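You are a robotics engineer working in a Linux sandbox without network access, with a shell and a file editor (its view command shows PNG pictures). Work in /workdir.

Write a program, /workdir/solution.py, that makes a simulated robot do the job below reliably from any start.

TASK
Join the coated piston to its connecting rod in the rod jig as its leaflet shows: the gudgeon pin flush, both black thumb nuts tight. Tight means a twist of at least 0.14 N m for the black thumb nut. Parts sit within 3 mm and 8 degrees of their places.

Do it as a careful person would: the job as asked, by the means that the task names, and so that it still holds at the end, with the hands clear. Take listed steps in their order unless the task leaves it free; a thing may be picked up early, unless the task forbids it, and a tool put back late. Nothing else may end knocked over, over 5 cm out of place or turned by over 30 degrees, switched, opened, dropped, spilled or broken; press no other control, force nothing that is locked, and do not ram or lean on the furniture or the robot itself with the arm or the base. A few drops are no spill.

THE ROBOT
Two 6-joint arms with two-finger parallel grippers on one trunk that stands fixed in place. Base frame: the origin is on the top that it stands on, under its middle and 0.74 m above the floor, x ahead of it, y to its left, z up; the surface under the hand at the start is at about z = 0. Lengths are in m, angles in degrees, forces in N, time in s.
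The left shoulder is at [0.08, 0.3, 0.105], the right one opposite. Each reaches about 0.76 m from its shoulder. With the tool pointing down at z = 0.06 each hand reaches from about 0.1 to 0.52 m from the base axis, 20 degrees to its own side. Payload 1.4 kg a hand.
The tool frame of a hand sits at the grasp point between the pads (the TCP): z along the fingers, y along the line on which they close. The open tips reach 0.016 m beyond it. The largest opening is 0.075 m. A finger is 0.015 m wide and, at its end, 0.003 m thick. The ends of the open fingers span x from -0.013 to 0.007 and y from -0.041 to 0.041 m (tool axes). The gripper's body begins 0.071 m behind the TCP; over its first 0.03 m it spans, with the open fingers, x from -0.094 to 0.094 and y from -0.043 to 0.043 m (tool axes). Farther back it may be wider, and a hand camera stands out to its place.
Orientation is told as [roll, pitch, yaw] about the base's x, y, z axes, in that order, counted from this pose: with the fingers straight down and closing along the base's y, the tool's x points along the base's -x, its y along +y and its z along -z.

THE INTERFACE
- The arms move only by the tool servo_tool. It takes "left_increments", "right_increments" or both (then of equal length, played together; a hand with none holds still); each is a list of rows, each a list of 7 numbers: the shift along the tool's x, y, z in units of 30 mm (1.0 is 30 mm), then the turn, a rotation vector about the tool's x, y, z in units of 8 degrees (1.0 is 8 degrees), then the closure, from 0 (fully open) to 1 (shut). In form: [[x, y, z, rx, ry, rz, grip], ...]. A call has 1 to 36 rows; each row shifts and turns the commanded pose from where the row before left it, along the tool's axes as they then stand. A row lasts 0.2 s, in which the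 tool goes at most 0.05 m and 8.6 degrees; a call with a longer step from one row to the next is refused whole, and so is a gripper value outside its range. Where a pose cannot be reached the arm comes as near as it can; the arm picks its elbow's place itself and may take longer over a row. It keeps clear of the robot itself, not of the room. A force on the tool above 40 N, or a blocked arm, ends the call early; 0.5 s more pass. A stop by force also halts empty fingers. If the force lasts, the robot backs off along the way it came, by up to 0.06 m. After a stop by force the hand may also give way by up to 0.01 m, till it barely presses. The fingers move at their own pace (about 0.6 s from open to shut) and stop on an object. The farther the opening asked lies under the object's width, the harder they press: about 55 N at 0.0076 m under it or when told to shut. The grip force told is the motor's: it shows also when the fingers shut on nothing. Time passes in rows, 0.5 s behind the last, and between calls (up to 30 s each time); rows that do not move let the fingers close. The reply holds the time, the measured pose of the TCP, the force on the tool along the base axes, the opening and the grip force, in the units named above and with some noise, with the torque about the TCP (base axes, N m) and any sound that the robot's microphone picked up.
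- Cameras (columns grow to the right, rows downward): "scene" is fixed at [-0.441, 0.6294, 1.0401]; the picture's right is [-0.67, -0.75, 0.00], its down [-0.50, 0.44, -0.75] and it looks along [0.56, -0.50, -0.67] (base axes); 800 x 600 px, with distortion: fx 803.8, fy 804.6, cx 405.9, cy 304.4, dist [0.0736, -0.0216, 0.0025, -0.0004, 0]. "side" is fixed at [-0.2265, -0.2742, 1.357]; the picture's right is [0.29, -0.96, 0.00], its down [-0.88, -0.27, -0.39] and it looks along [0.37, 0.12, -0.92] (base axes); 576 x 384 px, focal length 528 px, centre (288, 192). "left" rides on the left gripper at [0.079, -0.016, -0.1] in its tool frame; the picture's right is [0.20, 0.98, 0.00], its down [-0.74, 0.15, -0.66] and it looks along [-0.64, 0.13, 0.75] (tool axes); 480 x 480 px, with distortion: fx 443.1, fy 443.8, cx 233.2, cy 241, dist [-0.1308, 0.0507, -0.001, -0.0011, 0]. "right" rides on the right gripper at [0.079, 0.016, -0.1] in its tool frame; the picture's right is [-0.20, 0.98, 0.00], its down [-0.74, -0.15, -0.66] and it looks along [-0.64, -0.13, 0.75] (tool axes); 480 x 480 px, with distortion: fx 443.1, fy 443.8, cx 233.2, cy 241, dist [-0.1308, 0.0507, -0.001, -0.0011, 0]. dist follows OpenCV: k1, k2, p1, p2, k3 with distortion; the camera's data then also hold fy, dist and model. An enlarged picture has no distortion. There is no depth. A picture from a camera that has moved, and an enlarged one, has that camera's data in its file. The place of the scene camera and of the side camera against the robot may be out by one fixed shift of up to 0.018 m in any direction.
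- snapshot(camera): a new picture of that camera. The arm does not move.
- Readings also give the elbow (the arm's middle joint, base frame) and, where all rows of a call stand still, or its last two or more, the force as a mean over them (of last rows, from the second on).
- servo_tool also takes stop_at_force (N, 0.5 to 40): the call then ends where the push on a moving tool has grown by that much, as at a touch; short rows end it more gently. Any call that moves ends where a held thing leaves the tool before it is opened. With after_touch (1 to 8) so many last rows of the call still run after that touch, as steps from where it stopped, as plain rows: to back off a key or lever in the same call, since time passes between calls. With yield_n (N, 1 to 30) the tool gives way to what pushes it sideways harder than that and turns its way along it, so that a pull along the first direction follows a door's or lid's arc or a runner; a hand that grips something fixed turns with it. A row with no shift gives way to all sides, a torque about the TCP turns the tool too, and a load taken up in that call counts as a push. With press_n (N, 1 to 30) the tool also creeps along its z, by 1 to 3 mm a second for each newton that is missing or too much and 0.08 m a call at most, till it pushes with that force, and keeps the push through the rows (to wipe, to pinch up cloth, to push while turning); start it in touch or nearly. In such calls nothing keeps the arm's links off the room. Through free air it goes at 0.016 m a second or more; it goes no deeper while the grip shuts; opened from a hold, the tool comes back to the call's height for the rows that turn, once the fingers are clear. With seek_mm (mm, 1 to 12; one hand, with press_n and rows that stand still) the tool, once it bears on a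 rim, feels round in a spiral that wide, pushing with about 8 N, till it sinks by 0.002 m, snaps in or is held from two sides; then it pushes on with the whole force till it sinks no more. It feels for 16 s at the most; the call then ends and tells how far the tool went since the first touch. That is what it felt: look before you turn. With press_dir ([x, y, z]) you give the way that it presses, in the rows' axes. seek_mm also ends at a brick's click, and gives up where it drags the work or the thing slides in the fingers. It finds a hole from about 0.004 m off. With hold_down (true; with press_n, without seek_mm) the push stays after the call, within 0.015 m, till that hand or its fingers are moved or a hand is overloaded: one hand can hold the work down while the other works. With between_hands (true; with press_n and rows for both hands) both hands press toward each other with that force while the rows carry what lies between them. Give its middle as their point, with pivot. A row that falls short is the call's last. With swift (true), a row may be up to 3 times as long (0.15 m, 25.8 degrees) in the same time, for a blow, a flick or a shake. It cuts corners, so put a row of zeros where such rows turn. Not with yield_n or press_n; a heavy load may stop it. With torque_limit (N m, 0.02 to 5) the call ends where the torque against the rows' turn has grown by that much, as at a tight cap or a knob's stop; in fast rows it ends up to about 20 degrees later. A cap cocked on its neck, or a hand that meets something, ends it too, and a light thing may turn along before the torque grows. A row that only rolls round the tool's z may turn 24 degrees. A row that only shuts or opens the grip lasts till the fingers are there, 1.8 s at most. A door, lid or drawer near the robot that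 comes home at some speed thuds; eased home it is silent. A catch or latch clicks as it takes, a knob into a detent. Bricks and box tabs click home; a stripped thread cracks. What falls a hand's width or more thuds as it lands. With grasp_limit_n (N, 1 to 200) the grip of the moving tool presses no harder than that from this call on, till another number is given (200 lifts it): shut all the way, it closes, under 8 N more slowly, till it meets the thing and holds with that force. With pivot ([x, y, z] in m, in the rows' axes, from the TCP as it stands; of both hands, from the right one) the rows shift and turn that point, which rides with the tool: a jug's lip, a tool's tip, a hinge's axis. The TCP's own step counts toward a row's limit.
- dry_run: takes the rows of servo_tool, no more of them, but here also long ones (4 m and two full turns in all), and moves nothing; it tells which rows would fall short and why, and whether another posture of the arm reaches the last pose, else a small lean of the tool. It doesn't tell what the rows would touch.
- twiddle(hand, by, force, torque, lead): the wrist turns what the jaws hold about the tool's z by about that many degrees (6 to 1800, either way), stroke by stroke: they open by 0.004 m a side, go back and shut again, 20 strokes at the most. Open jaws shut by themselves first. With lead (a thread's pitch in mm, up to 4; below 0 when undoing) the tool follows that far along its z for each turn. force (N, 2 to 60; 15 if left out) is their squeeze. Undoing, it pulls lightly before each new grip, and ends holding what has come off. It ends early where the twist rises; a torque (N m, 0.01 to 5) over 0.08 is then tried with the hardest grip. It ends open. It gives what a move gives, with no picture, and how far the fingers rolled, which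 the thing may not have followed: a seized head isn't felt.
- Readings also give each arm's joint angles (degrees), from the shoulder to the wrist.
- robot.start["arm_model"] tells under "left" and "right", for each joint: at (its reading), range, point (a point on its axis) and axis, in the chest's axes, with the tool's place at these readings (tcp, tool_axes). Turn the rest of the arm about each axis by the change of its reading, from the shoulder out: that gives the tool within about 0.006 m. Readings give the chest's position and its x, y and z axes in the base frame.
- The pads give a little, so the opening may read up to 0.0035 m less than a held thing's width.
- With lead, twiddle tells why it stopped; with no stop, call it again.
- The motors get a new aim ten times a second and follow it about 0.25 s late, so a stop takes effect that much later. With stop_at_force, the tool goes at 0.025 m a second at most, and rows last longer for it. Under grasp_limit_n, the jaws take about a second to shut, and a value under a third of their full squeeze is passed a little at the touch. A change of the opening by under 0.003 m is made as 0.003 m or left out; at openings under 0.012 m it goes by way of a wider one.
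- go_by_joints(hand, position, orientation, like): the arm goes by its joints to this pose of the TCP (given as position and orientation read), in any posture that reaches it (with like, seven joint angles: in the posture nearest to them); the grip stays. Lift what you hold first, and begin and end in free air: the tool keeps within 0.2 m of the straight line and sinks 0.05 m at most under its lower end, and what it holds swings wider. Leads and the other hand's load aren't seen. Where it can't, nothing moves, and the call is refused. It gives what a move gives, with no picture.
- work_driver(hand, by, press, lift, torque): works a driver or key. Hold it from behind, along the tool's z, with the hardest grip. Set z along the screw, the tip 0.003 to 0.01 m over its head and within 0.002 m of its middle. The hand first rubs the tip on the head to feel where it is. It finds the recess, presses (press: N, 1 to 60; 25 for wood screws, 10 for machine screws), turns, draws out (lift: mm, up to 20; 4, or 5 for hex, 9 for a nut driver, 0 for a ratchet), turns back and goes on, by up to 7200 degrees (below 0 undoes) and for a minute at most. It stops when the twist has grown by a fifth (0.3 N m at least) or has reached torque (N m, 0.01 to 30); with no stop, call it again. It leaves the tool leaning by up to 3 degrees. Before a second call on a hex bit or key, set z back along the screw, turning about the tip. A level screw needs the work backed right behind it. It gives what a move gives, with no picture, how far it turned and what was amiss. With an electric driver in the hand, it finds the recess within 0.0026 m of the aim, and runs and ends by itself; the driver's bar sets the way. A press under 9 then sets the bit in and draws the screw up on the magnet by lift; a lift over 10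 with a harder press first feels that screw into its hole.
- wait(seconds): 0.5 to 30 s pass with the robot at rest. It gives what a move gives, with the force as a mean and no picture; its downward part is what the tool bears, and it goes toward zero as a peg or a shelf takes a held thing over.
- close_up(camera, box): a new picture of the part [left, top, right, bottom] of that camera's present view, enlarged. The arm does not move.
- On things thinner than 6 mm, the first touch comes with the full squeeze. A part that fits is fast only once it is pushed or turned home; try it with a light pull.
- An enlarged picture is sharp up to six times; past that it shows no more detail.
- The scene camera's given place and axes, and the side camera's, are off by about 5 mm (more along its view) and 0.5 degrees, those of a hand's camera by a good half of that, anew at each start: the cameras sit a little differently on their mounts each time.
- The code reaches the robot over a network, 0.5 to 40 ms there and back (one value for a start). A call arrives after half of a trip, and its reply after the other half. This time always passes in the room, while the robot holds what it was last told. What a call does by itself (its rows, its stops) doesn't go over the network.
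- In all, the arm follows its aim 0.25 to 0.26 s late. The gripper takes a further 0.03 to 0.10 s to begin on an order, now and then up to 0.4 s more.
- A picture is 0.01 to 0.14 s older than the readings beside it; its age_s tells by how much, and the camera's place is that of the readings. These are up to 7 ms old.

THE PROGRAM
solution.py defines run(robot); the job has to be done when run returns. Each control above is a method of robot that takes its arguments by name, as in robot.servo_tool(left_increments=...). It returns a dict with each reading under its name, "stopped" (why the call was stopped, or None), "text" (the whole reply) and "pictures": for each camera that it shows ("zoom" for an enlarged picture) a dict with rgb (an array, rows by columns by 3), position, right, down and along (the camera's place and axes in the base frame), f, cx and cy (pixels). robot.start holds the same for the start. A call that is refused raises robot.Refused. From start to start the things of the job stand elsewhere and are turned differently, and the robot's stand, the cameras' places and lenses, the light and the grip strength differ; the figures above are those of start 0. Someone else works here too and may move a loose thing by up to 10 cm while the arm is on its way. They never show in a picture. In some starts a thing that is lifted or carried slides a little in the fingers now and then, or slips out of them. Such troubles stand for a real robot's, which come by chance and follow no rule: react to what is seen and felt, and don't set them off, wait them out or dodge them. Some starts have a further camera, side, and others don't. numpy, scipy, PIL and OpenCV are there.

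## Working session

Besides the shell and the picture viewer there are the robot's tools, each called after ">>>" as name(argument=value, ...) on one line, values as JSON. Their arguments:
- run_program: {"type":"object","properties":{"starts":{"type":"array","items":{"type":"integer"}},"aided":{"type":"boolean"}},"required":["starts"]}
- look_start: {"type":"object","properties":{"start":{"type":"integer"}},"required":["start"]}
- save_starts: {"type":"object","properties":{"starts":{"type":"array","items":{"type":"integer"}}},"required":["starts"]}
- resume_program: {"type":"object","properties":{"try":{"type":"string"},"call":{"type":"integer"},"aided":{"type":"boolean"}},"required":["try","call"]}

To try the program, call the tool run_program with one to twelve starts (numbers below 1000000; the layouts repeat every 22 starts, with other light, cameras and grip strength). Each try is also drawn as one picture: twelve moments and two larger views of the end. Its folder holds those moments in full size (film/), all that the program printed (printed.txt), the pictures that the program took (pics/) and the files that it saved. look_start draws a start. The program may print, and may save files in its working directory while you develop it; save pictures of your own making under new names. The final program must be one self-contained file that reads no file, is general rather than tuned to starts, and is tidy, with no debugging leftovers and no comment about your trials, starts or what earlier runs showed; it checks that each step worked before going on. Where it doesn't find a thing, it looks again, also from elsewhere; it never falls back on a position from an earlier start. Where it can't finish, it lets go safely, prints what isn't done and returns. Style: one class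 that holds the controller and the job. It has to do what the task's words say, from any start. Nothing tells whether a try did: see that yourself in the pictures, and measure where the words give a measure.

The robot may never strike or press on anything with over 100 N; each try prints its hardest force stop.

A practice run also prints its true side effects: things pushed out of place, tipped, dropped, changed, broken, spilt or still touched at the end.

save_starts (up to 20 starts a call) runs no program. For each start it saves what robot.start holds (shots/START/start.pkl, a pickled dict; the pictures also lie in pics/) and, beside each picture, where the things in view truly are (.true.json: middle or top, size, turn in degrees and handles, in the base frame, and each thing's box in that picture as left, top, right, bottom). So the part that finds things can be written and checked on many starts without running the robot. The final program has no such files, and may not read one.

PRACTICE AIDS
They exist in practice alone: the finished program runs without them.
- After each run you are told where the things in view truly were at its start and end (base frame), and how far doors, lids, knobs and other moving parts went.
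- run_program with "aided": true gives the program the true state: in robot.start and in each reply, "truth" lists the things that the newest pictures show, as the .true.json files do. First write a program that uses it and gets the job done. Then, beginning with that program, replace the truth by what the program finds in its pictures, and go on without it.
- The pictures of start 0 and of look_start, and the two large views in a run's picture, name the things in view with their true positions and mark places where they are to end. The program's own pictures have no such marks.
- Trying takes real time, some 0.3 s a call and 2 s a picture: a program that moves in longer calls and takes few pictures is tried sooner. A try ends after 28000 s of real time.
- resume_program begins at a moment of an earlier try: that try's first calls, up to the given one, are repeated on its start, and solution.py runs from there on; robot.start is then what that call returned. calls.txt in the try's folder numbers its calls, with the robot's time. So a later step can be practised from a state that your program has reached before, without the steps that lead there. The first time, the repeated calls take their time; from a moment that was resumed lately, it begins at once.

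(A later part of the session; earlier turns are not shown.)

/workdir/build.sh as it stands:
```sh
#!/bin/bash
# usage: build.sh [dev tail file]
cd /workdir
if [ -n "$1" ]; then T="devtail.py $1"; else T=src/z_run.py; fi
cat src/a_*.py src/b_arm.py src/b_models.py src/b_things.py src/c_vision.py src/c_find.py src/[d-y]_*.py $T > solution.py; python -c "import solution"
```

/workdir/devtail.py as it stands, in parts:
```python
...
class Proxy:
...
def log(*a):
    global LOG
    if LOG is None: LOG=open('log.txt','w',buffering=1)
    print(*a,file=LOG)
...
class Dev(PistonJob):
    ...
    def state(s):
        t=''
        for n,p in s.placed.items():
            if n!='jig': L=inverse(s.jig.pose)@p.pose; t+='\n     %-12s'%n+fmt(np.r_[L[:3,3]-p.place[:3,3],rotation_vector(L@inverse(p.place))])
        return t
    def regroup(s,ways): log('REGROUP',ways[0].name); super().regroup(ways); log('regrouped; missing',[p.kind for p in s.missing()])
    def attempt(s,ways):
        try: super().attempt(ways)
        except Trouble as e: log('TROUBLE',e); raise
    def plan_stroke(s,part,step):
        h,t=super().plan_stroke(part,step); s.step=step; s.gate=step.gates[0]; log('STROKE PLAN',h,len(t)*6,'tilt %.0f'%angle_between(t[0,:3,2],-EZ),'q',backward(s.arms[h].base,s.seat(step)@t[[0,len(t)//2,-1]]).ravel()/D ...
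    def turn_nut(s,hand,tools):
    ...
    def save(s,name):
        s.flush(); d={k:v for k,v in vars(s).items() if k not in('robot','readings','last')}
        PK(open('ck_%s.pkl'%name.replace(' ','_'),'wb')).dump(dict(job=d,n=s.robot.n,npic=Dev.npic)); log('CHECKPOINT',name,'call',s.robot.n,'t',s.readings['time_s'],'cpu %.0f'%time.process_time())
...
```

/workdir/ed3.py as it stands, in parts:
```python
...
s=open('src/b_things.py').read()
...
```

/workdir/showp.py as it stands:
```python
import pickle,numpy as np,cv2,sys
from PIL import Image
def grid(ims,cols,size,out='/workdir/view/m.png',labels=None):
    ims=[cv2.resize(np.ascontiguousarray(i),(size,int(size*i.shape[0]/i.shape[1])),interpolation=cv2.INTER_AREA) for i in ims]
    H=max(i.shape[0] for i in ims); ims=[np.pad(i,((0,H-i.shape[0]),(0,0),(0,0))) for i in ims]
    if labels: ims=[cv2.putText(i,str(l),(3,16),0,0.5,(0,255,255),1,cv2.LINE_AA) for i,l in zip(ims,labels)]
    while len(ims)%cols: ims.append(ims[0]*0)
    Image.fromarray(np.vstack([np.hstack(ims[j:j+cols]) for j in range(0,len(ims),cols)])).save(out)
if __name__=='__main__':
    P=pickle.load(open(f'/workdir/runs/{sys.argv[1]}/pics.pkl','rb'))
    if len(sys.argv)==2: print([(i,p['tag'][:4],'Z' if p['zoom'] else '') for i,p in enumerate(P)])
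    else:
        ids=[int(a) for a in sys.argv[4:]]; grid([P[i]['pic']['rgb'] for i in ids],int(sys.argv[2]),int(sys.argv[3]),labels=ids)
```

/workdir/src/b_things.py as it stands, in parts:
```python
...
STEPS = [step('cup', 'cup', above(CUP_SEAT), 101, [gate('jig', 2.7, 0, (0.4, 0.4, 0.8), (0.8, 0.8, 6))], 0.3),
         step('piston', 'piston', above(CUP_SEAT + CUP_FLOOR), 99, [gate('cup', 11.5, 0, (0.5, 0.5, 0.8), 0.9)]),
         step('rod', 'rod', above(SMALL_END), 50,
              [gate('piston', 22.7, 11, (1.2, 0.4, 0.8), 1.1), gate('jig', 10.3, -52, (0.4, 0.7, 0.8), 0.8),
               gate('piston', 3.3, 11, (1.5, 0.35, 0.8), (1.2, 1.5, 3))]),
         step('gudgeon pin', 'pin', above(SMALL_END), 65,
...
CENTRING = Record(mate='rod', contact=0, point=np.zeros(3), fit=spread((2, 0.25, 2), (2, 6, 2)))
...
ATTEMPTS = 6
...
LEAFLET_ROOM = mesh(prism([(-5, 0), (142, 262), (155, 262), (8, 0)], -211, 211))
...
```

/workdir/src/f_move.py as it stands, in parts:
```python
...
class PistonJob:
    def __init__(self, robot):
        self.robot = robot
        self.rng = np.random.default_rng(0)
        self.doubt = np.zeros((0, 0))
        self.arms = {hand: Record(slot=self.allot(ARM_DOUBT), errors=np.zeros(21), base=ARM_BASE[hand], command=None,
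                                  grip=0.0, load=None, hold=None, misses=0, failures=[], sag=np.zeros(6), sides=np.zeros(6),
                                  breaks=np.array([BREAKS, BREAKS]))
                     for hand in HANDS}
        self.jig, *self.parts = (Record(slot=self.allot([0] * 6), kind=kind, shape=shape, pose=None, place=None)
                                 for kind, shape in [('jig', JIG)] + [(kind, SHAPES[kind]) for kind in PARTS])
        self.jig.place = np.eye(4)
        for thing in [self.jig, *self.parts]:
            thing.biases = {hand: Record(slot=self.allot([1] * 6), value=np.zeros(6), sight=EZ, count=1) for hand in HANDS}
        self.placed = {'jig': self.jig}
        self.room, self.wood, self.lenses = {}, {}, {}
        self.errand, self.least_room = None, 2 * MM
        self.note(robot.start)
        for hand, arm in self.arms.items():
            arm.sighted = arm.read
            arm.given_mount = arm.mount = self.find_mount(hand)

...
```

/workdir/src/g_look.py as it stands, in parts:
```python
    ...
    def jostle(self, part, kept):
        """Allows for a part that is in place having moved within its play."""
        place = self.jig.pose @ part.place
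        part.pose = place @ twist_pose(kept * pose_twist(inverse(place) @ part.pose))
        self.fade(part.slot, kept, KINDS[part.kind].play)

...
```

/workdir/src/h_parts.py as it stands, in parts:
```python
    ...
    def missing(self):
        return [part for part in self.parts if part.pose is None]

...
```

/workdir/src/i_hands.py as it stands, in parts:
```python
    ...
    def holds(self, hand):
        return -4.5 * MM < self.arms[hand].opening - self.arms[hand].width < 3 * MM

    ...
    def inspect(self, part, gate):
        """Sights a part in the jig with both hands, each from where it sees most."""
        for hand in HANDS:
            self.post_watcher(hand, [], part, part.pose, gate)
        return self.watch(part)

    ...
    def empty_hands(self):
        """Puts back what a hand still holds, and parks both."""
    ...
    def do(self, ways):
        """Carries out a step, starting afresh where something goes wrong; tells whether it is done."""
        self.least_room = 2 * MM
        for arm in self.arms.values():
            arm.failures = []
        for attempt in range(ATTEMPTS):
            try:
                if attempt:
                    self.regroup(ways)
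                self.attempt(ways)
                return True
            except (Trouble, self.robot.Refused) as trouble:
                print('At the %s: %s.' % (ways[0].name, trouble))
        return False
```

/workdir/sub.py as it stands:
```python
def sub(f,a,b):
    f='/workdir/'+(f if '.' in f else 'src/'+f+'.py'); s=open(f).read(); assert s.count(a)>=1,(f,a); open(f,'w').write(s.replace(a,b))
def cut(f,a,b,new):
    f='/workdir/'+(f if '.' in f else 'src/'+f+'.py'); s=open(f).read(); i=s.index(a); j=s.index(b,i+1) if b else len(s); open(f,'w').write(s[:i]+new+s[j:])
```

```bash
cd /workdir && cat > src/j_job.py <<'EOF'

    def go_over(self, ways):
        """Looks again at a step that is done, and mends it if later work has disturbed it; tells whether it holds."""
        part = self.placed.pop(ways[0].name)
        self.jostle(part, 0.5)
        part.place = None
        self.inspect(part, ways[0].gates[-1])
        return self.do(ways)

    def let_go(self):
        for _ in range(ATTEMPTS):
            try:
                return self.empty_hands()
            except self.mishaps as trouble:
                print('In letting go: %s.' % trouble)

    def run(self):
        """Carries out the leaflet's steps in order, then goes over the first nut and the pin once more."""
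        tasks = [(self.do, ways) for ways in STEPS] + [(self.go_over, STEPS[k]) for k in (8, 3)]
        try:
            self.survey()
            while tasks and tasks[0][0](tasks[0][1]):
                tasks.pop(0)
        except self.mishaps as trouble:
            print('Giving up: %s.' % trouble)
        self.let_go()
        left = dict.fromkeys(ways[0].name for _, ways in tasks)
        print('Not done: %s.' % ', '.join(left) if left else 'The piston is on its rod: the pin is flush and both nuts are tight.')
EOF
cat > src/z_run.py <<'EOF'


def run(robot):
    PistonJob(robot).run()
EOF
cat > dev8.py <<'EOF'
class Dev8(Dev):
    def survey(s):
        super().survey(); log('missing',[p.kind for p in s.missing()],list(s.room),s.room['leaflet'][0] is LEAFLET_ROOM); s.save('survey')
    def do(s,ways):
        ok=super().do(ways); log('STEP',ways[0].name,ok,'t',s.readings['time_s'],s.state()); s.save(ways[0].name); return ok
    def go_over(s,ways): s.step=ways[0]; s.gate=None; log('GOOVER'); return super().go_over(ways)
@guarded
def run(robot,box):
    j=Dev8(Proxy(robot)); box.append(j); j.run()
EOF
python - <<'EOF'
from sub import *
sub('f_move',"        self.robot = robot\n","        self.robot, self.mishaps = robot, (Trouble, robot.Refused, ValueError)\n")
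sub('i_hands',"except (Trouble, self.robot.Refused) as trouble","except self.mishaps as trouble")
sub('devtail.py',"        except Trouble as e: log('TROUBLE',e); raise\n","        except Trouble as e: log('TROUBLE',e); raise\n        except Exception: log('TROUBLE',traceback.format_exc()); raise\n")
sub('devtail.py',"log('REGROUP',ways[0].name); super().regroup(ways); log(","\n        log('REGROUP',ways[0].name)\n        try: super().regroup(ways)\n        except Exception: log('TROUBLE in regroup',traceback.format_exc()[-400:]); raise\n        log(")
sub('devtail.py',"if k not in('robot','readings','last')","if k not in('robot','readings','last','mishaps')")
EOF
./build.sh dev8.py
```

```text
(no output)
```

>>> run_program(starts=[0,2,8,9,10,11,12,13,14,15])

```text
start 0: the program ran to its end; ended at 2295 s after 1498 calls; force stops 0; side effects: none; picture: runs/027_start0/film.png
truly, at the start (base frame, m): 
truly, at the end (base frame, m): crown guard middle [0.345, -0.11, 0.016], turned 135.0 degrees; coated piston middle [0.345, -0.11, 0.034], turned 180.0 degrees; connecting rod middle [0.345, -0.11, 0.086], turned 180.0 degrees; gudgeon pin middle [0.345, -0.111, 0.04], turned 180.0 degrees; bearing shell middle [0.344, -0.11, 0.103], turned 180.0 degrees; shell keeper middle [0.344, -0.11, 0.112], turned 180.0 degrees; bearing shell middle [0.344, -0.11, 0.123], turned 0.0 degrees; rod cap middle [0.344, -0.11, 0.125], turned 179.0 degrees; black thumb nut middle [0.372, -0.11, 0.14], turned -180.0 degrees; black thumb nut middle [0.316, -0.11, 0.139], turned 107.0 degrees; wide bright piston middle [0.327, 0.285, 0.023], turned 10.0 degrees; narrow bright piston middle [0.245, 0.285, 0.02], turned -20.0 degrees; narrow bright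 piston middle [0.327, 0.38, 0.02], turned -130.0 degrees; ribbed parts rest middle [0.271, -0.338, 0.005], turned -87.0 degrees; wide bright piston middle [0.245, 0.38, 0.023], turned -65.0 degrees; steel piston pin middle [0.322, -0.58, 0.167], turned 0.0 degrees
At the journal: the spool is not where it was.
The piston is on its rod: the pin is flush and both nuts are tight.
cpu 361

start 2: the program ran to its end; ended at 2298 s after 1409 calls; force stops 0; side effects: none; picture: runs/027_start2/film.png
truly, at the start (base frame, m): 
truly, at the end (base frame, m): crown guard middle [0.345, -0.211, 0.016], turned 7.0 degrees; coated piston middle [0.345, -0.211, 0.034], turned 180.0 degrees; connecting rod middle [0.345, -0.211, 0.086], turned -180.0 degrees; gudgeon pin middle [0.345, -0.212, 0.04], turned 0.0 degrees; bearing shell middle [0.346, -0.21, 0.103], turned 0.0 degrees; shell keeper middle [0.346, -0.21, 0.113], turned 180.0 degrees; bearing shell middle [0.346, -0.21, 0.123], turned 179.0 degrees; rod cap middle [0.346, -0.21, 0.125], turned 179.0 degrees; black thumb nut middle [0.318, -0.21, 0.14], turned -16.0 degrees; black thumb nut middle [0.374, -0.21, 0.139], turned 2.0 degrees; narrow bright piston middle [0.327, 0.28, 0.02], turned -130.0 degrees; wide bright piston middle [0.245, 0.28, 0.023], turned -65.0 degrees; wide bright piston middle [0.327, 0.185, 0.023], turned 10.0 degrees; narrow bright piston middle [0.245, 0.185, 0.02], turned -20.0 degrees; ribbed parts rest middle [0.265, -0.41, 0.005], turned -90.0 degrees; marking pallet middle [0.345, 0.46, 0.045], turned -90.0 degrees
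The piston is on its rod: the pin is flush and both nuts are tight.
cpu 392

start 8: the program ran to its end; ended at 2656 s after 1764 calls; force stops 0; side effects: none; picture: runs/027_start8/film.png
truly, at the start (base frame, m): 
truly, at the end (base frame, m): crown guard middle [0.295, -0.06, 0.016], turned -173.0 degrees; coated piston middle [0.295, -0.06, 0.034], turned 180.0 degrees; connecting rod middle [0.296, -0.06, 0.086], turned -180.0 degrees; gudgeon pin middle [0.295, -0.059, 0.04], turned 0.0 degrees; bearing shell middle [0.296, -0.061, 0.103], turned 0.0 degrees; shell keeper middle [0.296, -0.061, 0.112], turned 180.0 degrees; bearing shell middle [0.296, -0.061, 0.123], turned 179.0 degrees; rod cap middle [0.296, -0.061, 0.125], turned -180.0 degrees; black thumb nut middle [0.324, -0.06, 0.139], turned -56.0 degrees; black thumb nut middle [0.268, -0.06, 0.14], turned 136.0 degrees; steel piston pin middle [0.272, -0.53, 0.167], turned 0.0 degrees; wide bright piston middle [0.277, 0.335, 0.023], turned 10.0 degrees; steel piston pin middle [0.346, -0.53, 0.167], turned 0.0 degrees; narrow bright piston middle [0.195, 0.335, 0.02], turned -20.0 degrees; grey pin tray middle [0.29, -0.55, 0.143], turned 0.0 degrees; ribbed parts rest middle [0.218, -0.243, 0.005], turned -90.0 degrees
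At the gudgeon pin: the hand was held up on its way to the pin.
The piston is on its rod: the pin is flush and both nuts are tight.
cpu 431

start 9: the program ran to its end; ended at 2832 s after 1764 calls; force stops 0; side effects: none; picture: runs/027_start9/film.png
truly, at the start (base frame, m): 
truly, at the end (base frame, m): crown guard middle [0.345, -0.11, 0.016], turned -69.0 degrees; coated piston middle [0.345, -0.11, 0.034], turned 180.0 degrees; connecting rod middle [0.346, -0.11, 0.086], turned -180.0 degrees; gudgeon pin middle [0.345, -0.109, 0.04], turned 0.0 degrees; bearing shell middle [0.346, -0.111, 0.103], turned -180.0 degrees; shell keeper middle [0.346, -0.111, 0.112], turned -180.0 degrees; bearing shell middle [0.346, -0.11, 0.123], turned -180.0 degrees; rod cap middle [0.346, -0.11, 0.125], turned -1.0 degrees; black thumb nut middle [0.318, -0.11, 0.14], turned 36.0 degrees; black thumb nut middle [0.374, -0.11, 0.14], turned 27.0 degrees; wide bright piston middle [0.327, 0.285, 0.023], turned 10.0 degrees; narrow bright piston middle [0.245, 0.285, 0.02], turned -20.0 degrees; wide bright piston middle [0.245, 0.38, 0.023], turned -65.0 degrees; narrow bright piston middle [0.327, 0.38, 0.02], turned -130.0 degrees; ribbed parts rest middle [0.265, -0.31, 0.005], turned -90.0 degrees; steel piston pin middle [0.322, -0.58, 0.167], turned 0.0 degrees
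At the gudgeon pin: no way was found to take the gudgeon pin.
The piston is on its rod: the pin is flush and both nuts are tight.
cpu 422

start 10: the program ran to its end; ended at 1990 s after 1156 calls; force stops 0; side effects: none; picture: runs/027_start10/film.png
truly, at the start (base frame, m): 
truly, at the end (base frame, m): crown guard middle [0.296, -0.06, 0.016], turned -157.0 degrees; coated piston middle [0.296, -0.061, 0.034], turned 0.0 degrees; connecting rod middle [0.295, -0.061, 0.086], turned 180.0 degrees; gudgeon pin middle [0.296, -0.062, 0.04], turned 180.0 degrees; bearing shell middle [0.294, -0.061, 0.103], turned 0.0 degrees; shell keeper middle [0.294, -0.062, 0.112], turned 178.0 degrees; bearing shell middle [0.293, -0.061, 0.123], turned 180.0 degrees; rod cap middle [0.293, -0.061, 0.125], turned 179.0 degrees; black thumb nut middle [0.265, -0.061, 0.139], turned -90.0 degrees; black thumb nut middle [0.321, -0.061, 0.141], turned 115.0 degrees; wide bright piston middle [0.277, 0.335, 0.023], turned 10.0 degrees; steel piston pin middle [0.346, -0.53, 0.167], turned 0.0 degrees; steel piston pin middle [0.272, -0.53, 0.167], turned 0.0 degrees; narrow bright piston middle [0.195, 0.335, 0.02], turned -20.0 degrees; grey pin tray middle [0.29, -0.55, 0.143], turned 0.0 degrees; ribbed parts rest middle [0.195, -0.281, 0.005], turned -86.0 degrees
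The piston is on its rod: the pin is flush and both nuts are tight.
cpu 361

start 11: the program ran to its end; ended at 2338 s after 1533 calls; force stops 0; side effects: none; picture: runs/027_start11/film.png
truly, at the start (base frame, m): 
truly, at the end (base frame, m): crown guard middle [0.295, -0.06, 0.016], turned -160.0 degrees; coated piston middle [0.295, -0.06, 0.034], turned -1.0 degrees; connecting rod middle [0.295, -0.06, 0.086], turned -179.0 degrees; gudgeon pin middle [0.295, -0.061, 0.04], turned -1.0 degrees; bearing shell middle [0.296, -0.06, 0.103], turned 1.0 degrees; shell keeper middle [0.296, -0.06, 0.112], turned 1.0 degrees; bearing shell middle [0.296, -0.06, 0.123], turned -179.0 degrees; rod cap middle [0.296, -0.059, 0.125], turned -179.0 degrees; black thumb nut middle [0.268, -0.06, 0.14], turned -179.0 degrees; black thumb nut middle [0.324, -0.06, 0.139], turned -29.0 degrees; wide bright piston middle [0.277, 0.335, 0.023], turned 10.0 degrees; steel piston pin middle [0.272, -0.53, 0.167], turned 0.0 degrees; steel piston pin middle [0.346, -0.53, 0.167], turned 0.0 degrees; narrow bright piston middle [0.195, 0.335, 0.02], turned -20.0 degrees; ribbed parts rest middle [0.215, -0.26, 0.005], turned -90.0 degrees; narrow bright piston middle [0.277, 0.43, 0.02], turned -130.0 degrees
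At the rod: the hand was held up on its way to the rod.
At the rod: the hand was held up on its way to the rod.
The piston is on its rod: the pin is flush and both nuts are tight.
cpu 344

start 12: the program ran to its end; ended at 2710 s after 1760 calls; force stops 0; side effects: none; picture: runs/027_start12/film.png
truly, at the start (base frame, m): 
truly, at the end (base frame, m): crown guard middle [0.295, -0.16, 0.016], turned -24.0 degrees; coated piston middle [0.296, -0.16, 0.034], turned 180.0 degrees; connecting rod middle [0.295, -0.161, 0.086], turned 180.0 degrees; gudgeon pin middle [0.296, -0.159, 0.04], turned -180.0 degrees; bearing shell middle [0.294, -0.161, 0.103], turned 0.0 degrees; shell keeper middle [0.294, -0.161, 0.112], turned 180.0 degrees; bearing shell middle [0.293, -0.161, 0.123], turned -180.0 degrees; rod cap middle [0.293, -0.161, 0.125], turned 180.0 degrees; black thumb nut middle [0.321, -0.161, 0.14], turned 78.0 degrees; black thumb nut middle [0.265, -0.161, 0.139], turned 133.0 degrees; narrow bright piston middle [0.277, 0.33, 0.02], turned -130.0 degrees; wide bright piston middle [0.277, 0.235, 0.023], turned 10.0 degrees; wide bright piston middle [0.195, 0.33, 0.023], turned -65.0 degrees; narrow bright piston middle [0.195, 0.235, 0.02], turned -20.0 degrees; mask plate middle [0.407, 0.272, 0.013], turned -90.0 degrees; ribbed parts rest middle [0.215, -0.36, 0.005], turned -90.0 degrees
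At the cup: the hand was held up on its way to the cup.
At the lower shell: the shell is not where it was.
At the cap: the cap did not go in.
At the far nut: the nut has slid in the fingers.
The piston is on its rod: the pin is flush and both nuts are tight.
cpu 430

start 13: the program ran to its end; ended at 2622 s after 1692 calls; force stops 0; side effects: none; picture: runs/027_start13/film.png
truly, at the start (base frame, m): 
truly, at the end (base frame, m): crown guard middle [0.295, -0.06, 0.016], turned -177.0 degrees; coated piston middle [0.295, -0.06, 0.034], turned 180.0 degrees; connecting rod middle [0.295, -0.06, 0.086], turned -179.0 degrees; gudgeon pin middle [0.295, -0.06, 0.04], turned -1.0 degrees; bearing shell middle [0.294, -0.059, 0.103], turned 1.0 degrees; shell keeper middle [0.294, -0.06, 0.112], turned 1.0 degrees; bearing shell middle [0.294, -0.059, 0.123], turned -179.0 degrees; rod cap middle [0.295, -0.059, 0.125], turned 1.0 degrees; black thumb nut middle [0.322, -0.06, 0.14], turned -116.0 degrees; black thumb nut middle [0.266, -0.06, 0.139], turned 8.0 degrees; wide bright piston middle [0.277, 0.335, 0.023], turned 10.0 degrees; steel piston pin middle [0.272, -0.53, 0.167], turned 0.0 degrees; steel piston pin middle [0.346, -0.53, 0.167], turned 0.0 degrees; narrow bright piston middle [0.195, 0.335, 0.02], turned -20.0 degrees; narrow bright piston middle [0.277, 0.43, 0.02], turned -130.0 degrees; ribbed parts rest middle [0.215, -0.26, 0.005], turned -90.0 degrees
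At the rod: the hand was held up on its way to the rod.
At the rod: the hand was held up on its way to the rod.
At the gudgeon pin: the gudgeon pin did not go home.
The piston is on its rod: the pin is flush and both nuts are tight.
cpu 417

start 14: the program ran to its end; ended at 1381 s after 954 calls; force stops 0; side effects: none; picture: runs/027_start14/film.png
truly, at the start (base frame, m): 
truly, at the end (base frame, m): 
At the cup: no way was found to take the cup.
At the cup: no way was found to take the cup.
At the cup: no way was found to take the cup.
At the cup: the cup was lost from sight.
At the gudgeon pin: the pin could not be pushed flush.
At the gudgeon pin: the pin could not be pushed flush.
At the gudgeon pin: the pin could not be pushed flush.
At the gudgeon pin: the pin could not be pushed flush.
At the gudgeon pin: the pin could not be pushed flush.
At the gudgeon pin: the pin could not be pushed flush.
Not done: gudgeon pin, lower shell, journal, upper shell, cap, near nut, far nut.
cpu 1394

start 15: the program ran to its end; ended at 2322 s after 1818 calls; force stops 0; side effects: none; picture: runs/027_start15/film.png
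truly, at the start (base frame, m): 
truly, at the end (base frame, m): 
At the rod: the rod did not go in.
At the rod: the rod did not stay where it was put.
At the rod: no way was found to take the rod.
At the rod: no way was found to take the rod.
At the rod: no way was found to take the rod.
At the rod: no way was found to take the rod.
Not done: rod, gudgeon pin, lower shell, journal, upper shell, cap, near nut, far nut.
cpu 252
```

```bash
cd /workdir; awk '{if($2>m)m=$2}END{print "max mem",m}' mem.txt; grep -n "PICK\|TROUBLE\|REGROUP\|regrouped\|STEP\|PUSH\|missing\|STOPPED" runs/027_start14/log.txt | cut -c1-210
```

```text
max mem 1900
11:missing [] ['furniture', 'leaflet'] True
13:TROUBLE no way was found to take the cup
14:REGROUP cup
15:regrouped; missing []
16:TROUBLE no way was found to take the cup
17:REGROUP cup
18:regrouped; missing []
19:TROUBLE no way was found to take the cup
20:REGROUP cup
21:regrouped; missing []
22:PICK cup cup right 16.4 at [ 474.64 -121.02    0.07] tilts [15, 15] tcp [-4.87  1.31 19.24] z [ 0.25 -0.07 -0.97] x [-0.93  0.25 -0.26] way [0. 0. 1.] cpu 1200
153:TROUBLE the cup was lost from sight
154:REGROUP cup
160:regrouped; missing []
161:PICK cup cup right 16.0 at [ 473.73 -123.13    0.08] tilts [14, 15] tcp [-5.56  0.   21.17] z [ 0.26  0.   -0.97] x [-0.97  0.   -0.26] way [0. 0. 1.] cpu 1231
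208:STEP cup True t 699.0 
211:PICK piston piston right 17.5 at [272.56 168.01   0.23] tilts [30, 30] tcp [-4.75  0.   43.82] z [ 0.5   0.   -0.87] x [-0.87  0.   -0.5 ] way [0. 0. 1.] cpu 1242
256:STEP piston True t 807.5 
260:PICK rod RELAY left 18.4 at [410.92  55.22   8.02] tilts [0, 0] tcp [ 0.  10.3 27. ] z [ 0. -1.  0.] x [ 0. -0. -1.] way None cpu 1262
274:PICK rod rod left 18.1 at [115.36  20.26   7.78] tilts [4, 84] tcp [ 0.   10.52 88.91] z [ 0.   -1.   -0.09] x [ 0.    0.09 -1.  ] way [0. 0. 1.] cpu 1264
372:STEP rod True t 1042.6 
377:PICK pin gudgeon pin right 16.1 at [ 277.77 -178.09   10.73] tilts [23, 48] tcp [ -4.77 -25.75   5.68] z [ 0.56  0.5  -0.66] x [ 0.32 -0.87 -0.38] way [-0. -1. -0.] cpu 1326
437:TROUBLE the pin could not be pushed flush
438:REGROUP gudgeon pin
443:regrouped; missing []
447:  STOPPED left None ['left hand out of reach, approached as far as the arm can']
448:  STOPPED left None ['left hand out of reach, approached as far as the arm can']
449:  STOPPED left None ['left hand out of reach, approached as far as the arm can']
450:  STOPPED left None ['left hand out of reach, approached as far as the arm can']
454:TROUBLE the pin could not be pushed flush
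455:REGROUP gudgeon pin
456:regrouped; missing []
463:TROUBLE the pin could not be pushed flush
464:REGROUP gudgeon pin
465:regrouped; missing []
472:TROUBLE the pin could not be pushed flush
473:REGROUP gudgeon pin
474:regrouped; missing []
481:TROUBLE the pin could not be pushed flush
482:REGROUP gudgeon pin
483:regrouped; missing []
490:TROUBLE the pin could not be pushed flush
491:STEP gudgeon pin False t 1368.5 
```

```bash
cd /workdir && grep -n "PICK\|TROUBLE\|REGROUP\|regrouped\|STEP\|PUSH\|missing\|STOPPED" runs/027_start15/log.txt | cut -c1-210
```

```text
21:missing [] ['furniture', 'leaflet', 'tray'] True
23:PICK cup cup right 16.8 at [ 469.32 -120.69    0.11] tilts [15, 15] tcp [-2.67  0.   21.95] z [ 0.26  0.   -0.97] x [-0.97  0.   -0.26] way [0. 0. 1.] cpu 34
67:STEP cup True t 240.9 
70:PICK piston piston right 21.5 at [170.24   8.43   0.25] tilts [10, 10] tcp [-3.7   0.   45.31] z [ 0.17  0.   -0.98] x [-0.98  0.   -0.17] way [0. 0. 1.] cpu 44
123:STEP piston True t 334.7 
127:PICK rod RELAY right 17.8 at [375.51  13.18   7.86] tilts [10, 10] tcp [ 0.   10.14 28.21] z [ 0.   -0.98  0.17] x [ 0.   -0.17 -0.98] way None cpu 66
141:PICK rod rod left 19.2 at [127.82  -2.64  11.1 ] tilts [4, 85] tcp [ 0.    8.53 88.73] z [ 0.   -1.   -0.09] x [ 0.    0.09 -1.  ] way [0. 0. 1.] cpu 68
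707:TROUBLE the rod did not go in
708:REGROUP rod
713:TROUBLE in regroup 2, in empty_hands
723:REGROUP rod
724:regrouped; missing ['rod']
725:TROUBLE no way was found to take the rod
726:REGROUP rod
727:regrouped; missing ['rod']
728:TROUBLE no way was found to take the rod
729:REGROUP rod
730:regrouped; missing ['rod']
731:TROUBLE no way was found to take the rod
732:REGROUP rod
733:regrouped; missing ['rod']
734:TROUBLE no way was found to take the rod
735:STEP rod False t 2322.2 
```

View /workdir/runs/027_start14/film.png

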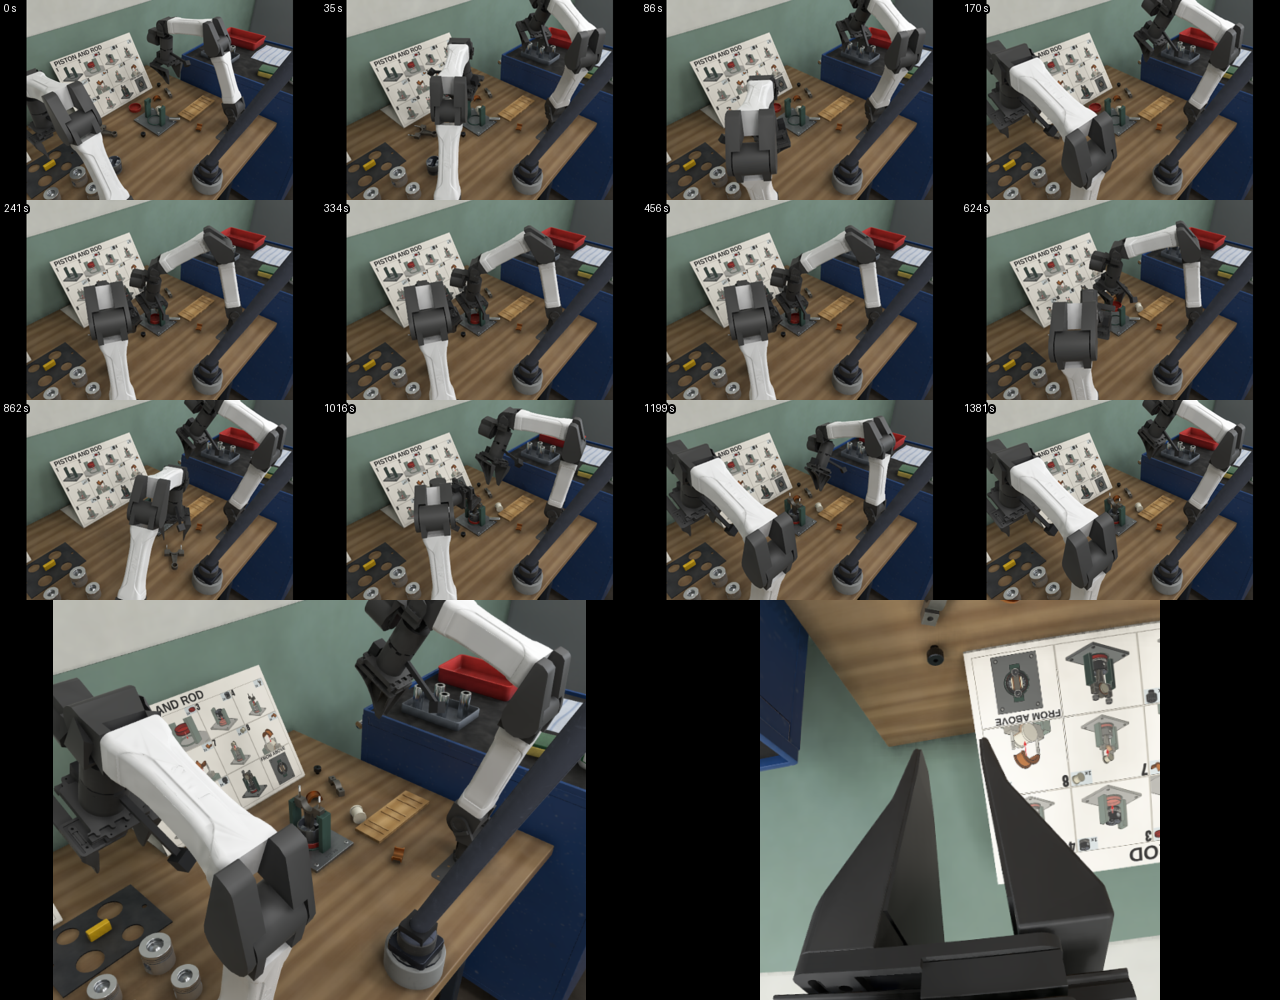

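```bash
cd /workdir && sed -n '22,62p;140,160p' runs/027_start14/log.txt | cut -c1-150; echo ...; sed -n '425,463p' runs/027_start14/log.txt | cut -c1-170
```

```text
PICK cup cup right 16.4 at [ 474.64 -121.02    0.07] tilts [15, 15] tcp [-4.87  1.31 19.24] z [ 0.25 -0.07 -0.97] x [-0.93  0.25 -0.26] way [0. 0. 1.]
  grip right 68.0 -> 68.0 0.0
  #28 r   cup 69/512 2.6
  settle True 2 3.3 -> [-1.13 -0.98 -0.51 |-0.15  0.15 -0.36] F [0.4, 0.9, -0.5]
  #29 r   cup 71/495 1.2
  settle True 10 4.1 -> [-0.26 -0.13 -0.12 |-0.21 -0.12  0.03] F [-2.9, -0.9, -0.7]
  #30 r   cup 70/480 0.5
  settle True 0 0.6 -> [-0.24 -0.45  0.06 |-0.28 -0.07 -0.28] F [-2.9, -0.9, -0.7]
  grip right 0.0 -> 57.3 7.9
  #31 r   cup 73/478 1.0
  #32 r [-1.48  1.11 99.93 | 0.06  0.27  0.18]  jig 70/512 2.0 cup 71/476 0.1
 watcher True az 68 el 19 d 289
  #33 r [-1.41  1.31 100.28 | 0.10  0.26  0.13]  jig 70/514 0.1 cup 71/470 0.0
  #34 l [-1.69  1.47 100.39 | 0.54 -0.01  0.50]  jig 65/483 1.2 cup 73/198 1.1
  #35 r [ 0.09 -0.21 71.53 | 0.20  0.16 -0.30]  jig 67/738 1.1 cup 69/432 0.0
  #36 l [ 0.13 -0.23 71.54 | 0.22  0.31 -0.57]  jig 65/663 0.5 cup 59/248 4.8
  #37 r [ 0.31  0.39 41.31 | 0.13 -0.11 -0.36]  jig 64/966 0.9 cup 67/285 1.2
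  #38 l [ 0.38  0.38 41.13 | 0.40 -0.09 -0.47]  jig 65/1222 0.8 cup 65/229 2.6
  #39 r [-0.30 -0.02 17.77 | 0.38  0.13 -0.25]  jig 65/865 0.9 cup 66/266 0.2
  #40 l [-0.07 -0.10 17.50 | 0.38  0.10 -0.22]  jig 66/979 0.2 cup 53/238 1.0
  #41 r [-0.23 -0.24  9.89 | 0.13  0.26 -0.21]  jig 66/807 0.3 cup 67/269 0.1
  #42 l [-0.16 -0.28  9.72 |-0.04  0.27 -0.14]  jig 60/957 0.1 cup 62/245 0.3
 watcher True az 79 el 13 d 260
  #43 r [-0.09  0.03  9.94 | 0.05  0.24 -0.11]  jig 66/812 0.0 cup 66/269 0.0
  #44 l [-0.18 -0.00 10.05 |-0.29  0.41 -0.34]  jig 68/934 2.1 cup 63/234 3.0
 thread jig 2.7
  settle True 1 4.0 -> [ 0.45  0.18 -0.03 | 0.18 -0.23  0.33] F [-1.6, -2.6, -1.1]
  #45 r [-0.56 -0.11  6.05 |-0.19  0.26 -0.32]  jig 68/787 0.3 cup 68/266 0.1
  #46 l [-0.53 -0.13  5.99 |-0.28  0.25 -0.40]  jig 67/906 0.2 cup 64/231 0.5
  settle True 9 1.9 -> [-0.21 -0.17 -0.29 | 0.11 -0.30  2.07] F [-0.5, 1.0, -0.5]
  #47 r [-0.12  0.62  4.43 | 0.00  0.62 -1.93]  jig 67/777 0.6 cup 68/283 0.3
  #48 l [-0.02  0.60  4.43 |-0.01  0.47 -2.19]  jig 66/898 0.2 cup 64/233 1.0
  settle True 3 1.3 -> [-0.08 -0.17 -0.32 | 0.11 -0.49  1.77] F [-1.5, -0.3, -0.3]
  #49 r [-0.06  0.33  4.53 |-0.04  0.56 -1.71]  jig 67/781 0.2 cup 68/274 0.1
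  #50 l [-0.15  0.38  4.63 | 0.01  0.44 -1.75]  jig 66/898 0.4 cup 63/235 0.5
  settle False 6 4.5 -> [-0.09 -0.78 -1.54 | 0.27 -0.38  3.26] F [0.2, 0.1, 0.0]
  #51 r   jig 67/775 0.9 cup 67/292 0.4
  #52 l   jig 63/819 0.2 cup 65/169 0.3
  settle True 8 2.7 -> [-0.03  0.15  0.28 | 0.18 -0.56  1.68] F [-0.9, -1.6, -2.2]
  #53 r [-0.07 -0.08  3.66 |-0.22  0.56 -1.65]  jig 67/766 0.2 cup 67/277 0.2
  #54 l [ 0.09 -0.16  3.51 |-0.40  0.49 -1.39]  jig 65/842 0.2 cup 63/232 1.0
  #106 l [ 1.00 -0.05  6.56 | 3.11  9.99 -3.52]  jig 66/885 0.1 cup 64/226 0.5
  settle False 4 6.5 -> [-3.54  0.31 -3.27 |-2.63 -8.86  4.17] F [6.1, -3.3, 2.7]
  #107 r [ 1.23 -0.47  7.79 | 4.56 14.72 -3.69]  jig 67/793 0.2 cup* 63/258 3.5
  #108 l [ 1.28 -0.58  7.69 | 4.30 14.82 -3.60]  jig 66/904 0.0 cup 65/223 0.4
  settle False 3 8.4 -> [-28.28  3.66 -13.56 | 0.27  5.18  1.80] F [14.2, -4.1, 4.3]
  #109 r [28.75 -5.85 23.33 |-0.58 -5.51 -2.08]  jig 57/801 2.7 !cup* 18/241 7.5
  #110 l [28.73 -5.86 23.35 |-0.62 -5.48 -2.13]  jig 65/828 0.9 !cup* 16/220 2.3
  settle False 3 29.5 -> [-27.87  6.75 -0.74 | 0.79  5.29  1.96] F [18.2, -0.9, -8.7]
  #111 r [28.65 -5.62 23.75 |-0.57 -5.39 -2.08]  jig 55/801 1.3 !cup* 19/250 7.5
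  #112 l [28.65 -5.62 23.74 |-0.57 -5.39 -2.10]  jig 66/839 0.2 !cup* 16/218 2.5
  settle False 3 29.4 -> [ 4.64 -6.35 -6.84 |-0.26  0.43 -2.73] F [0.3, 0.7, 0.5]
  #113 r [-9.30  6.19 30.43 | 0.16  0.02  3.39]  jig 65/901 2.8 !cup* 18/182 17.1
  #114 l [-9.35  6.19 30.46 | 0.15  0.05  3.40]  jig 65/954 0.3 !cup* 39/339 26.4
TROUBLE the cup was lost from sight
REGROUP cup
  #115 r   cup* 69/426 7.9
  settle False 8 5.3 -> [ 0.16 -0.06 -0.53 |-0.43  1.01  0.29] F [-0.2, 0.7, -0.7]
  grip right 64.0 -> 63.6 0.0
  #116 r   cup 69/456 2.6
  ident cup True #118 score 0.71 shown 1.00 colour 0.92 around 0.00 [ 473.93 -122.36   -1.1 ]
regrouped; missing []
...
  settle True 2 4.1 -> [ 0.01  1.38  0.00 |-0.73  1.67 -0.40] F [1.3, 0.2, -3.4]
  #275 r [ 0.18 -27.07  0.13 | 0.76 -1.65 -0.37]  jig 69/555 1.0 cup 53/105 0.3 pis 59/253 0.5 rod 54/69 0.5 pin 71/152 0.2
  #276 l [ 0.02 -27.19  0.17 | 0.78 -1.67 -0.25]  jig 58/379 0.1 cup 71/129 3.1 pis 60/652 0.3 rod 52/746 0.4
  settle True 1 4.1 -> [-0.12  1.02 -0.37 |-0.79  1.97 -0.22] F [-0.1, -2.4, -0.3]
  #277 r [-0.22 -23.93  0.17 | 0.79 -1.95  0.27]  jig 68/585 0.4 cup 56/117 1.4 pis 60/254 0.1 rod 55/69 0.3 pin 73/140 0.2
  #278 l [-0.24 -24.08  0.20 | 0.78 -1.96  0.21]  jig 55/421 0.2 cup 74/120 1.1 pis 61/650 0.2 rod 53/736 0.2
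  settle True 3 4.2 -> [ 0.48  1.40 -0.20 |-0.77  2.18 -0.57] F [-0.8, -2.9, -1.0]
  #279 r [-0.38 -21.67  0.24 | 0.75 -2.17  0.62]  jig 70/565 0.4 cup 48/165 3.2 pis 56/269 0.1 rod 57/68 0.2 pin 73/142 0.1
  #280 l [-0.28 -21.59  0.23 | 0.75 -2.19  0.44]  jig 54/469 0.1 cup 70/111 1.3 pis 61/652 0.2 rod 52/723 0.2
  grip right 22.0 -> 22.1 0.1
  #281 l [-0.35 -21.40  0.28 | 0.70 -2.23 -0.05]  jig 66/491 0.1 cup 75/122 0.3 pis 60/663 0.4 rod 53/727 0.4
  #282 r [-0.28 -21.65  0.24 | 0.50 -1.99  0.63]  jig 72/628 0.8 cup 69/135 3.1 pis 64/448 0.2 rod 52/228 2.2 pin 78/168 3.1
TROUBLE the pin could not be pushed flush
REGROUP gudgeon pin
 watcher True az -103 el 29 d 255
 watcher True az -163 el 18 d 205
  #283 l [ 0.06 -21.58 -0.18 | 0.41 -2.71  0.96]  jig 57/557 3.4 cup 70/78 1.3 pis 64/351 1.5 rod 66/167 2.6 pin 63/138 6.2
  #284 r [ 0.41 -21.40 -0.26 | 0.60 -1.72  0.94]  jig 71/553 4.4 cup 70/145 0.4 pis 62/541 0.2 rod 68/158 1.0 pin 71/185 5.6
regrouped; missing []
  #285 l [ 0.41 -21.40 -0.26 | 0.60 -1.72  0.94] 
  #286 r [ 0.41 -21.40 -0.26 | 0.60 -1.72  0.94] 
 watcher True az -61 el 53 d 231
  STOPPED left None ['left hand out of reach, approached as far as the arm can']
  STOPPED left None ['left hand out of reach, approached as far as the arm can']
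  STOPPED left None ['left hand out of reach, approached as far as the arm can']
  STOPPED left None ['left hand out of reach, approached as far as the arm can']
 watcher True az -173 el 2 d 241
  #287 l [ 0.13 -21.34 -0.19 | 0.32 -1.82  0.80]  jig 60/704 2.5 cup 59/83 0.9 pis 65/142 0.3 rod 65/76 2.8 pin 64/90 4.5
  #288 r [ 0.24 -21.37 -0.20 | 0.38 -1.75  0.72]  jig 59/702 1.2 cup 71/161 0.4 pis 63/662 0.3 rod 61/174 2.8 pin 63/151 3.9
TROUBLE the pin could not be pushed flush
REGROUP gudgeon pin
regrouped; missing []
  #289 l [ 0.24 -21.37 -0.20 | 0.38 -1.75  0.72] 
  #290 r [ 0.24 -21.37 -0.20 | 0.38 -1.75  0.72] 
 watcher True az -131 el 34 d 262
 watcher True az 174 el 20 d 237
  #291 l [ 0.22 -21.36 -0.21 | 0.38 -1.82  0.74]  jig 71/453 2.3 cup 70/116 0.8 pis 66/294 0.7 pin 75/86 3.4
  #292 r [ 0.17 -21.32 -0.23 | 0.38 -1.80  0.79]  jig 64/570 2.1 cup 74/108 3.6 pis 62/500 0.3 rod 62/210 0.6 pin 69/175 7.1
TROUBLE the pin could not be pushed flush
```

```bash
cd /workdir && sed -n '62,139p' runs/027_start14/log.txt | grep -v " l \| l$" | cut -c1-110 | head -60; python off.py -p 27 3 400 14:52,60,100,106,110,115
```

```text
  settle False 6 3.3 -> [-0.77  0.30 -1.67 | 0.20 -0.35  2.77] F [0.7, 0.9, 1.7]
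  #55 r [ 0.45  0.38  2.35 |-0.05  0.61 -2.65]  jig 67/767 0.9 cup 69/290 0.2
  settle True 4 2.3 -> [-0.15  0.08 -0.23 | 0.11 -0.41  1.98] F [0.9, -0.1, -0.8]
  #57 r [ 0.31 -0.60  4.21 |-0.16  0.44 -2.04]  jig 67/784 0.6 cup 68/278 0.0
  settle True 4 1.5 -> [-0.04  0.02 -0.03 | 0.16 -0.71  2.19] F [1.3, -0.1, -0.1]
  #59 r [-0.06  0.10  4.23 |-0.07  0.73 -2.24]  jig 68/777 0.1 cup 67/283 0.1
  settle False 6 4.1 -> [-0.54 -0.19 -2.67 |-0.04 -0.45  3.25] F [-1.0, -1.0, 1.0]
  #61 r [ 0.59  0.11  3.07 |-0.06  0.01 -3.10]  jig 66/778 0.1 cup 67/292 0.3
  settle True 2 2.1 -> [-0.22  0.02  0.30 | 0.00  0.04  2.24] F [0.5, 0.9, 0.4]
  #63 r [ 0.21  0.08  3.89 |-0.03 -0.03 -2.23]  jig 68/778 0.1 cup 66/281 0.2
  settle False 6 3.8 -> [-0.51 -0.18 -2.92 | 0.18 -0.01  3.99] F [-1.5, -0.8, -0.3]
  #65 r [ 0.70  0.08  3.01 |-0.16  0.01 -4.00]  jig 67/780 0.2 cup 66/295 0.2
  settle True 7 2.5 -> [-0.14 -0.16 -0.58 | 0.05  0.01  1.59] F [-0.6, -0.3, -0.4]
  #67 r [-0.13  0.25  4.81 |-0.01  0.03 -1.61]  jig 67/779 0.3 cup 66/276 0.0
  settle False 1 4.4 -> [-0.02  0.41 -1.83 | 0.30 -0.41  2.69] F [-1.5, -0.5, -0.1]
  #69 r [ 0.10 -0.18  2.41 |-0.35  0.30 -2.49]  jig 67/768 0.4 cup 68/280 0.3
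  settle True 4 2.4 -> [ 0.18 -0.07  0.19 | 0.15 -0.10  3.05] F [0.4, 0.5, -2.0]
  #71 r [ 0.50  0.45  3.80 |-0.16  0.14 -3.08]  jig 66/780 0.3 cup 68/289 0.2
  settle False 6 3.8 -> [-0.25  0.85 -2.17 | 0.27 -0.44  3.61] F [0.0, 0.1, 0.2]
  #73 r [ 0.49  0.40  2.49 |-0.37  0.11 -3.43]  jig 68/769 0.9 cup 66/293 0.3
  settle False 16 2.9 -> [ 0.23 -0.39 -0.33 | 0.25 -0.14  2.11] F [-0.4, -0.4, -0.6]
  #75 r [-0.09 -1.66  4.62 |-0.25  0.09 -2.38]  jig 68/777 1.6 cup 67/264 0.1
  settle False 16 2.0 -> [-0.33  0.43 -0.35 | 0.29 -0.38  1.52] F [0.6, 0.3, -0.8]
  #77 r [-0.97  0.07  4.42 |-0.29  0.45 -1.32]  jig 67/779 1.2 cup 66/267 0.1
  settle True 5 1.3 -> [ 0.06 -0.12 -0.07 | 0.58 -0.34  1.94] F [-1.1, -1.2, -2.4]
  #79 r [-0.31 -0.71  4.27 |-0.60  0.28 -1.95]  jig 68/773 0.4 cup 68/266 0.1
  settle False 6 4.2 -> [-1.40 -0.48 -1.98 | 0.40  0.01  2.93] F [-0.1, 0.4, -0.7]
  #81 r [ 0.75  0.11  2.40 |-0.37 -0.04 -2.84]  jig 68/762 0.4 cup 67/280 0.3
  settle True 12 2.7 -> [ 0.12 -0.15 -0.26 | 0.56 -0.16  1.89] F [0.0, 0.1, -1.4]
  #83 r [-0.73 -0.69  4.36 |-0.48  0.30 -2.00]  jig 68/773 0.4 cup 67/264 0.1
  settle False 6 4.2 -> [-1.27 -0.92 -2.79 | 0.31  0.11  3.89] F [-0.8, -1.8, -1.6]
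  #85 r [ 0.84  0.07  2.93 |-0.26  0.19 -4.02]  jig 67/767 0.2 cup 69/284 0.3
  settle True 11 2.9 -> [ 0.01  0.07  0.18 | 0.36 -0.49  2.50] F [-0.3, -0.4, -0.6]
  #87 r [-0.71 -0.53  4.03 |-0.40  0.51 -2.49]  jig 68/770 0.2 cup 68/267 0.1
  settle False 6 3.9 -> [-0.88 -1.29 -2.47 | 0.15 -0.07  3.72] F [0.4, -2.1, -0.9]
  #89 r [ 0.57  0.42  2.96 |-0.19  0.11 -3.70]  jig 68/765 0.4 cup 69/284 0.1
  settle True 13 2.7 -> [ 0.13  0.09  0.23 | 0.53 -0.30  2.12] F [-0.6, -0.3, -1.4]
  #91 r [-0.80 -0.71  3.96 |-0.49  0.32 -2.13]  jig 68/767 0.2 cup 65/262 0.2
  settle False 6 3.7 -> [-1.59 -0.76 -3.01 | 0.36  0.14  4.02] F [-0.8, -4.1, -2.4]
  #93 r [ 0.95 -0.13  3.25 |-0.38 -0.04 -3.89]  jig 68/773 0.3 cup 67/287 0.1
  settle False 16 2.7 -> [-0.70  0.02  0.04 | 0.67 -0.03  2.13] F [-2.3, -0.6, -2.1]
  #95 r [ 0.11 -0.17  4.44 |-0.59 -0.01 -2.18]  jig 68/779 0.5 cup 67/271 0.1
  settle True 10 1.5 -> [-0.05 -0.07 -0.61 |-0.01 -0.30  2.25] F [-0.4, -0.2, -1.9]
  #97 r [-0.44 -1.00  5.00 | 0.04  0.37 -2.29]  jig 68/783 0.6 cup 69/257 0.1
  settle True 3 1.5 -> [ 0.08 -0.16  0.23 |-0.01 -0.54  2.18] F [-1.3, -1.4, -1.6]
  #99 r [-0.53 -0.80  3.72 |-0.04  0.61 -2.20]  jig 68/775 0.5 cup 68/260 0.1
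  settle False 6 3.7 -> [-0.54 -0.37 -2.58 |-0.39 -0.41  3.48] F [-0.4, -0.7, -1.6]
  #101 r [-0.24  0.05  2.77 | 0.90  1.66 -3.42]  jig 67/768 0.1 cup 67/272 0.8
  settle False 16 2.5 -> [-2.78 -0.39 -0.34 | 0.12  0.12  2.77] F [1.8, -0.3, -0.5]
  #103 r [ 0.94  0.25  4.37 | 1.09  3.40 -4.20]  jig 67/775 0.1 cup* 64/273 2.3
  settle False 3 3.4 -> [-5.99  0.34 -1.81 | 0.08 -0.44  5.09] F [9.9, 0.0, 3.3]
  #105 r [ 0.73  0.13  6.77 | 3.50  9.88 -3.66]  jig 67/772 0.4 cup* 65/267 6.9
```

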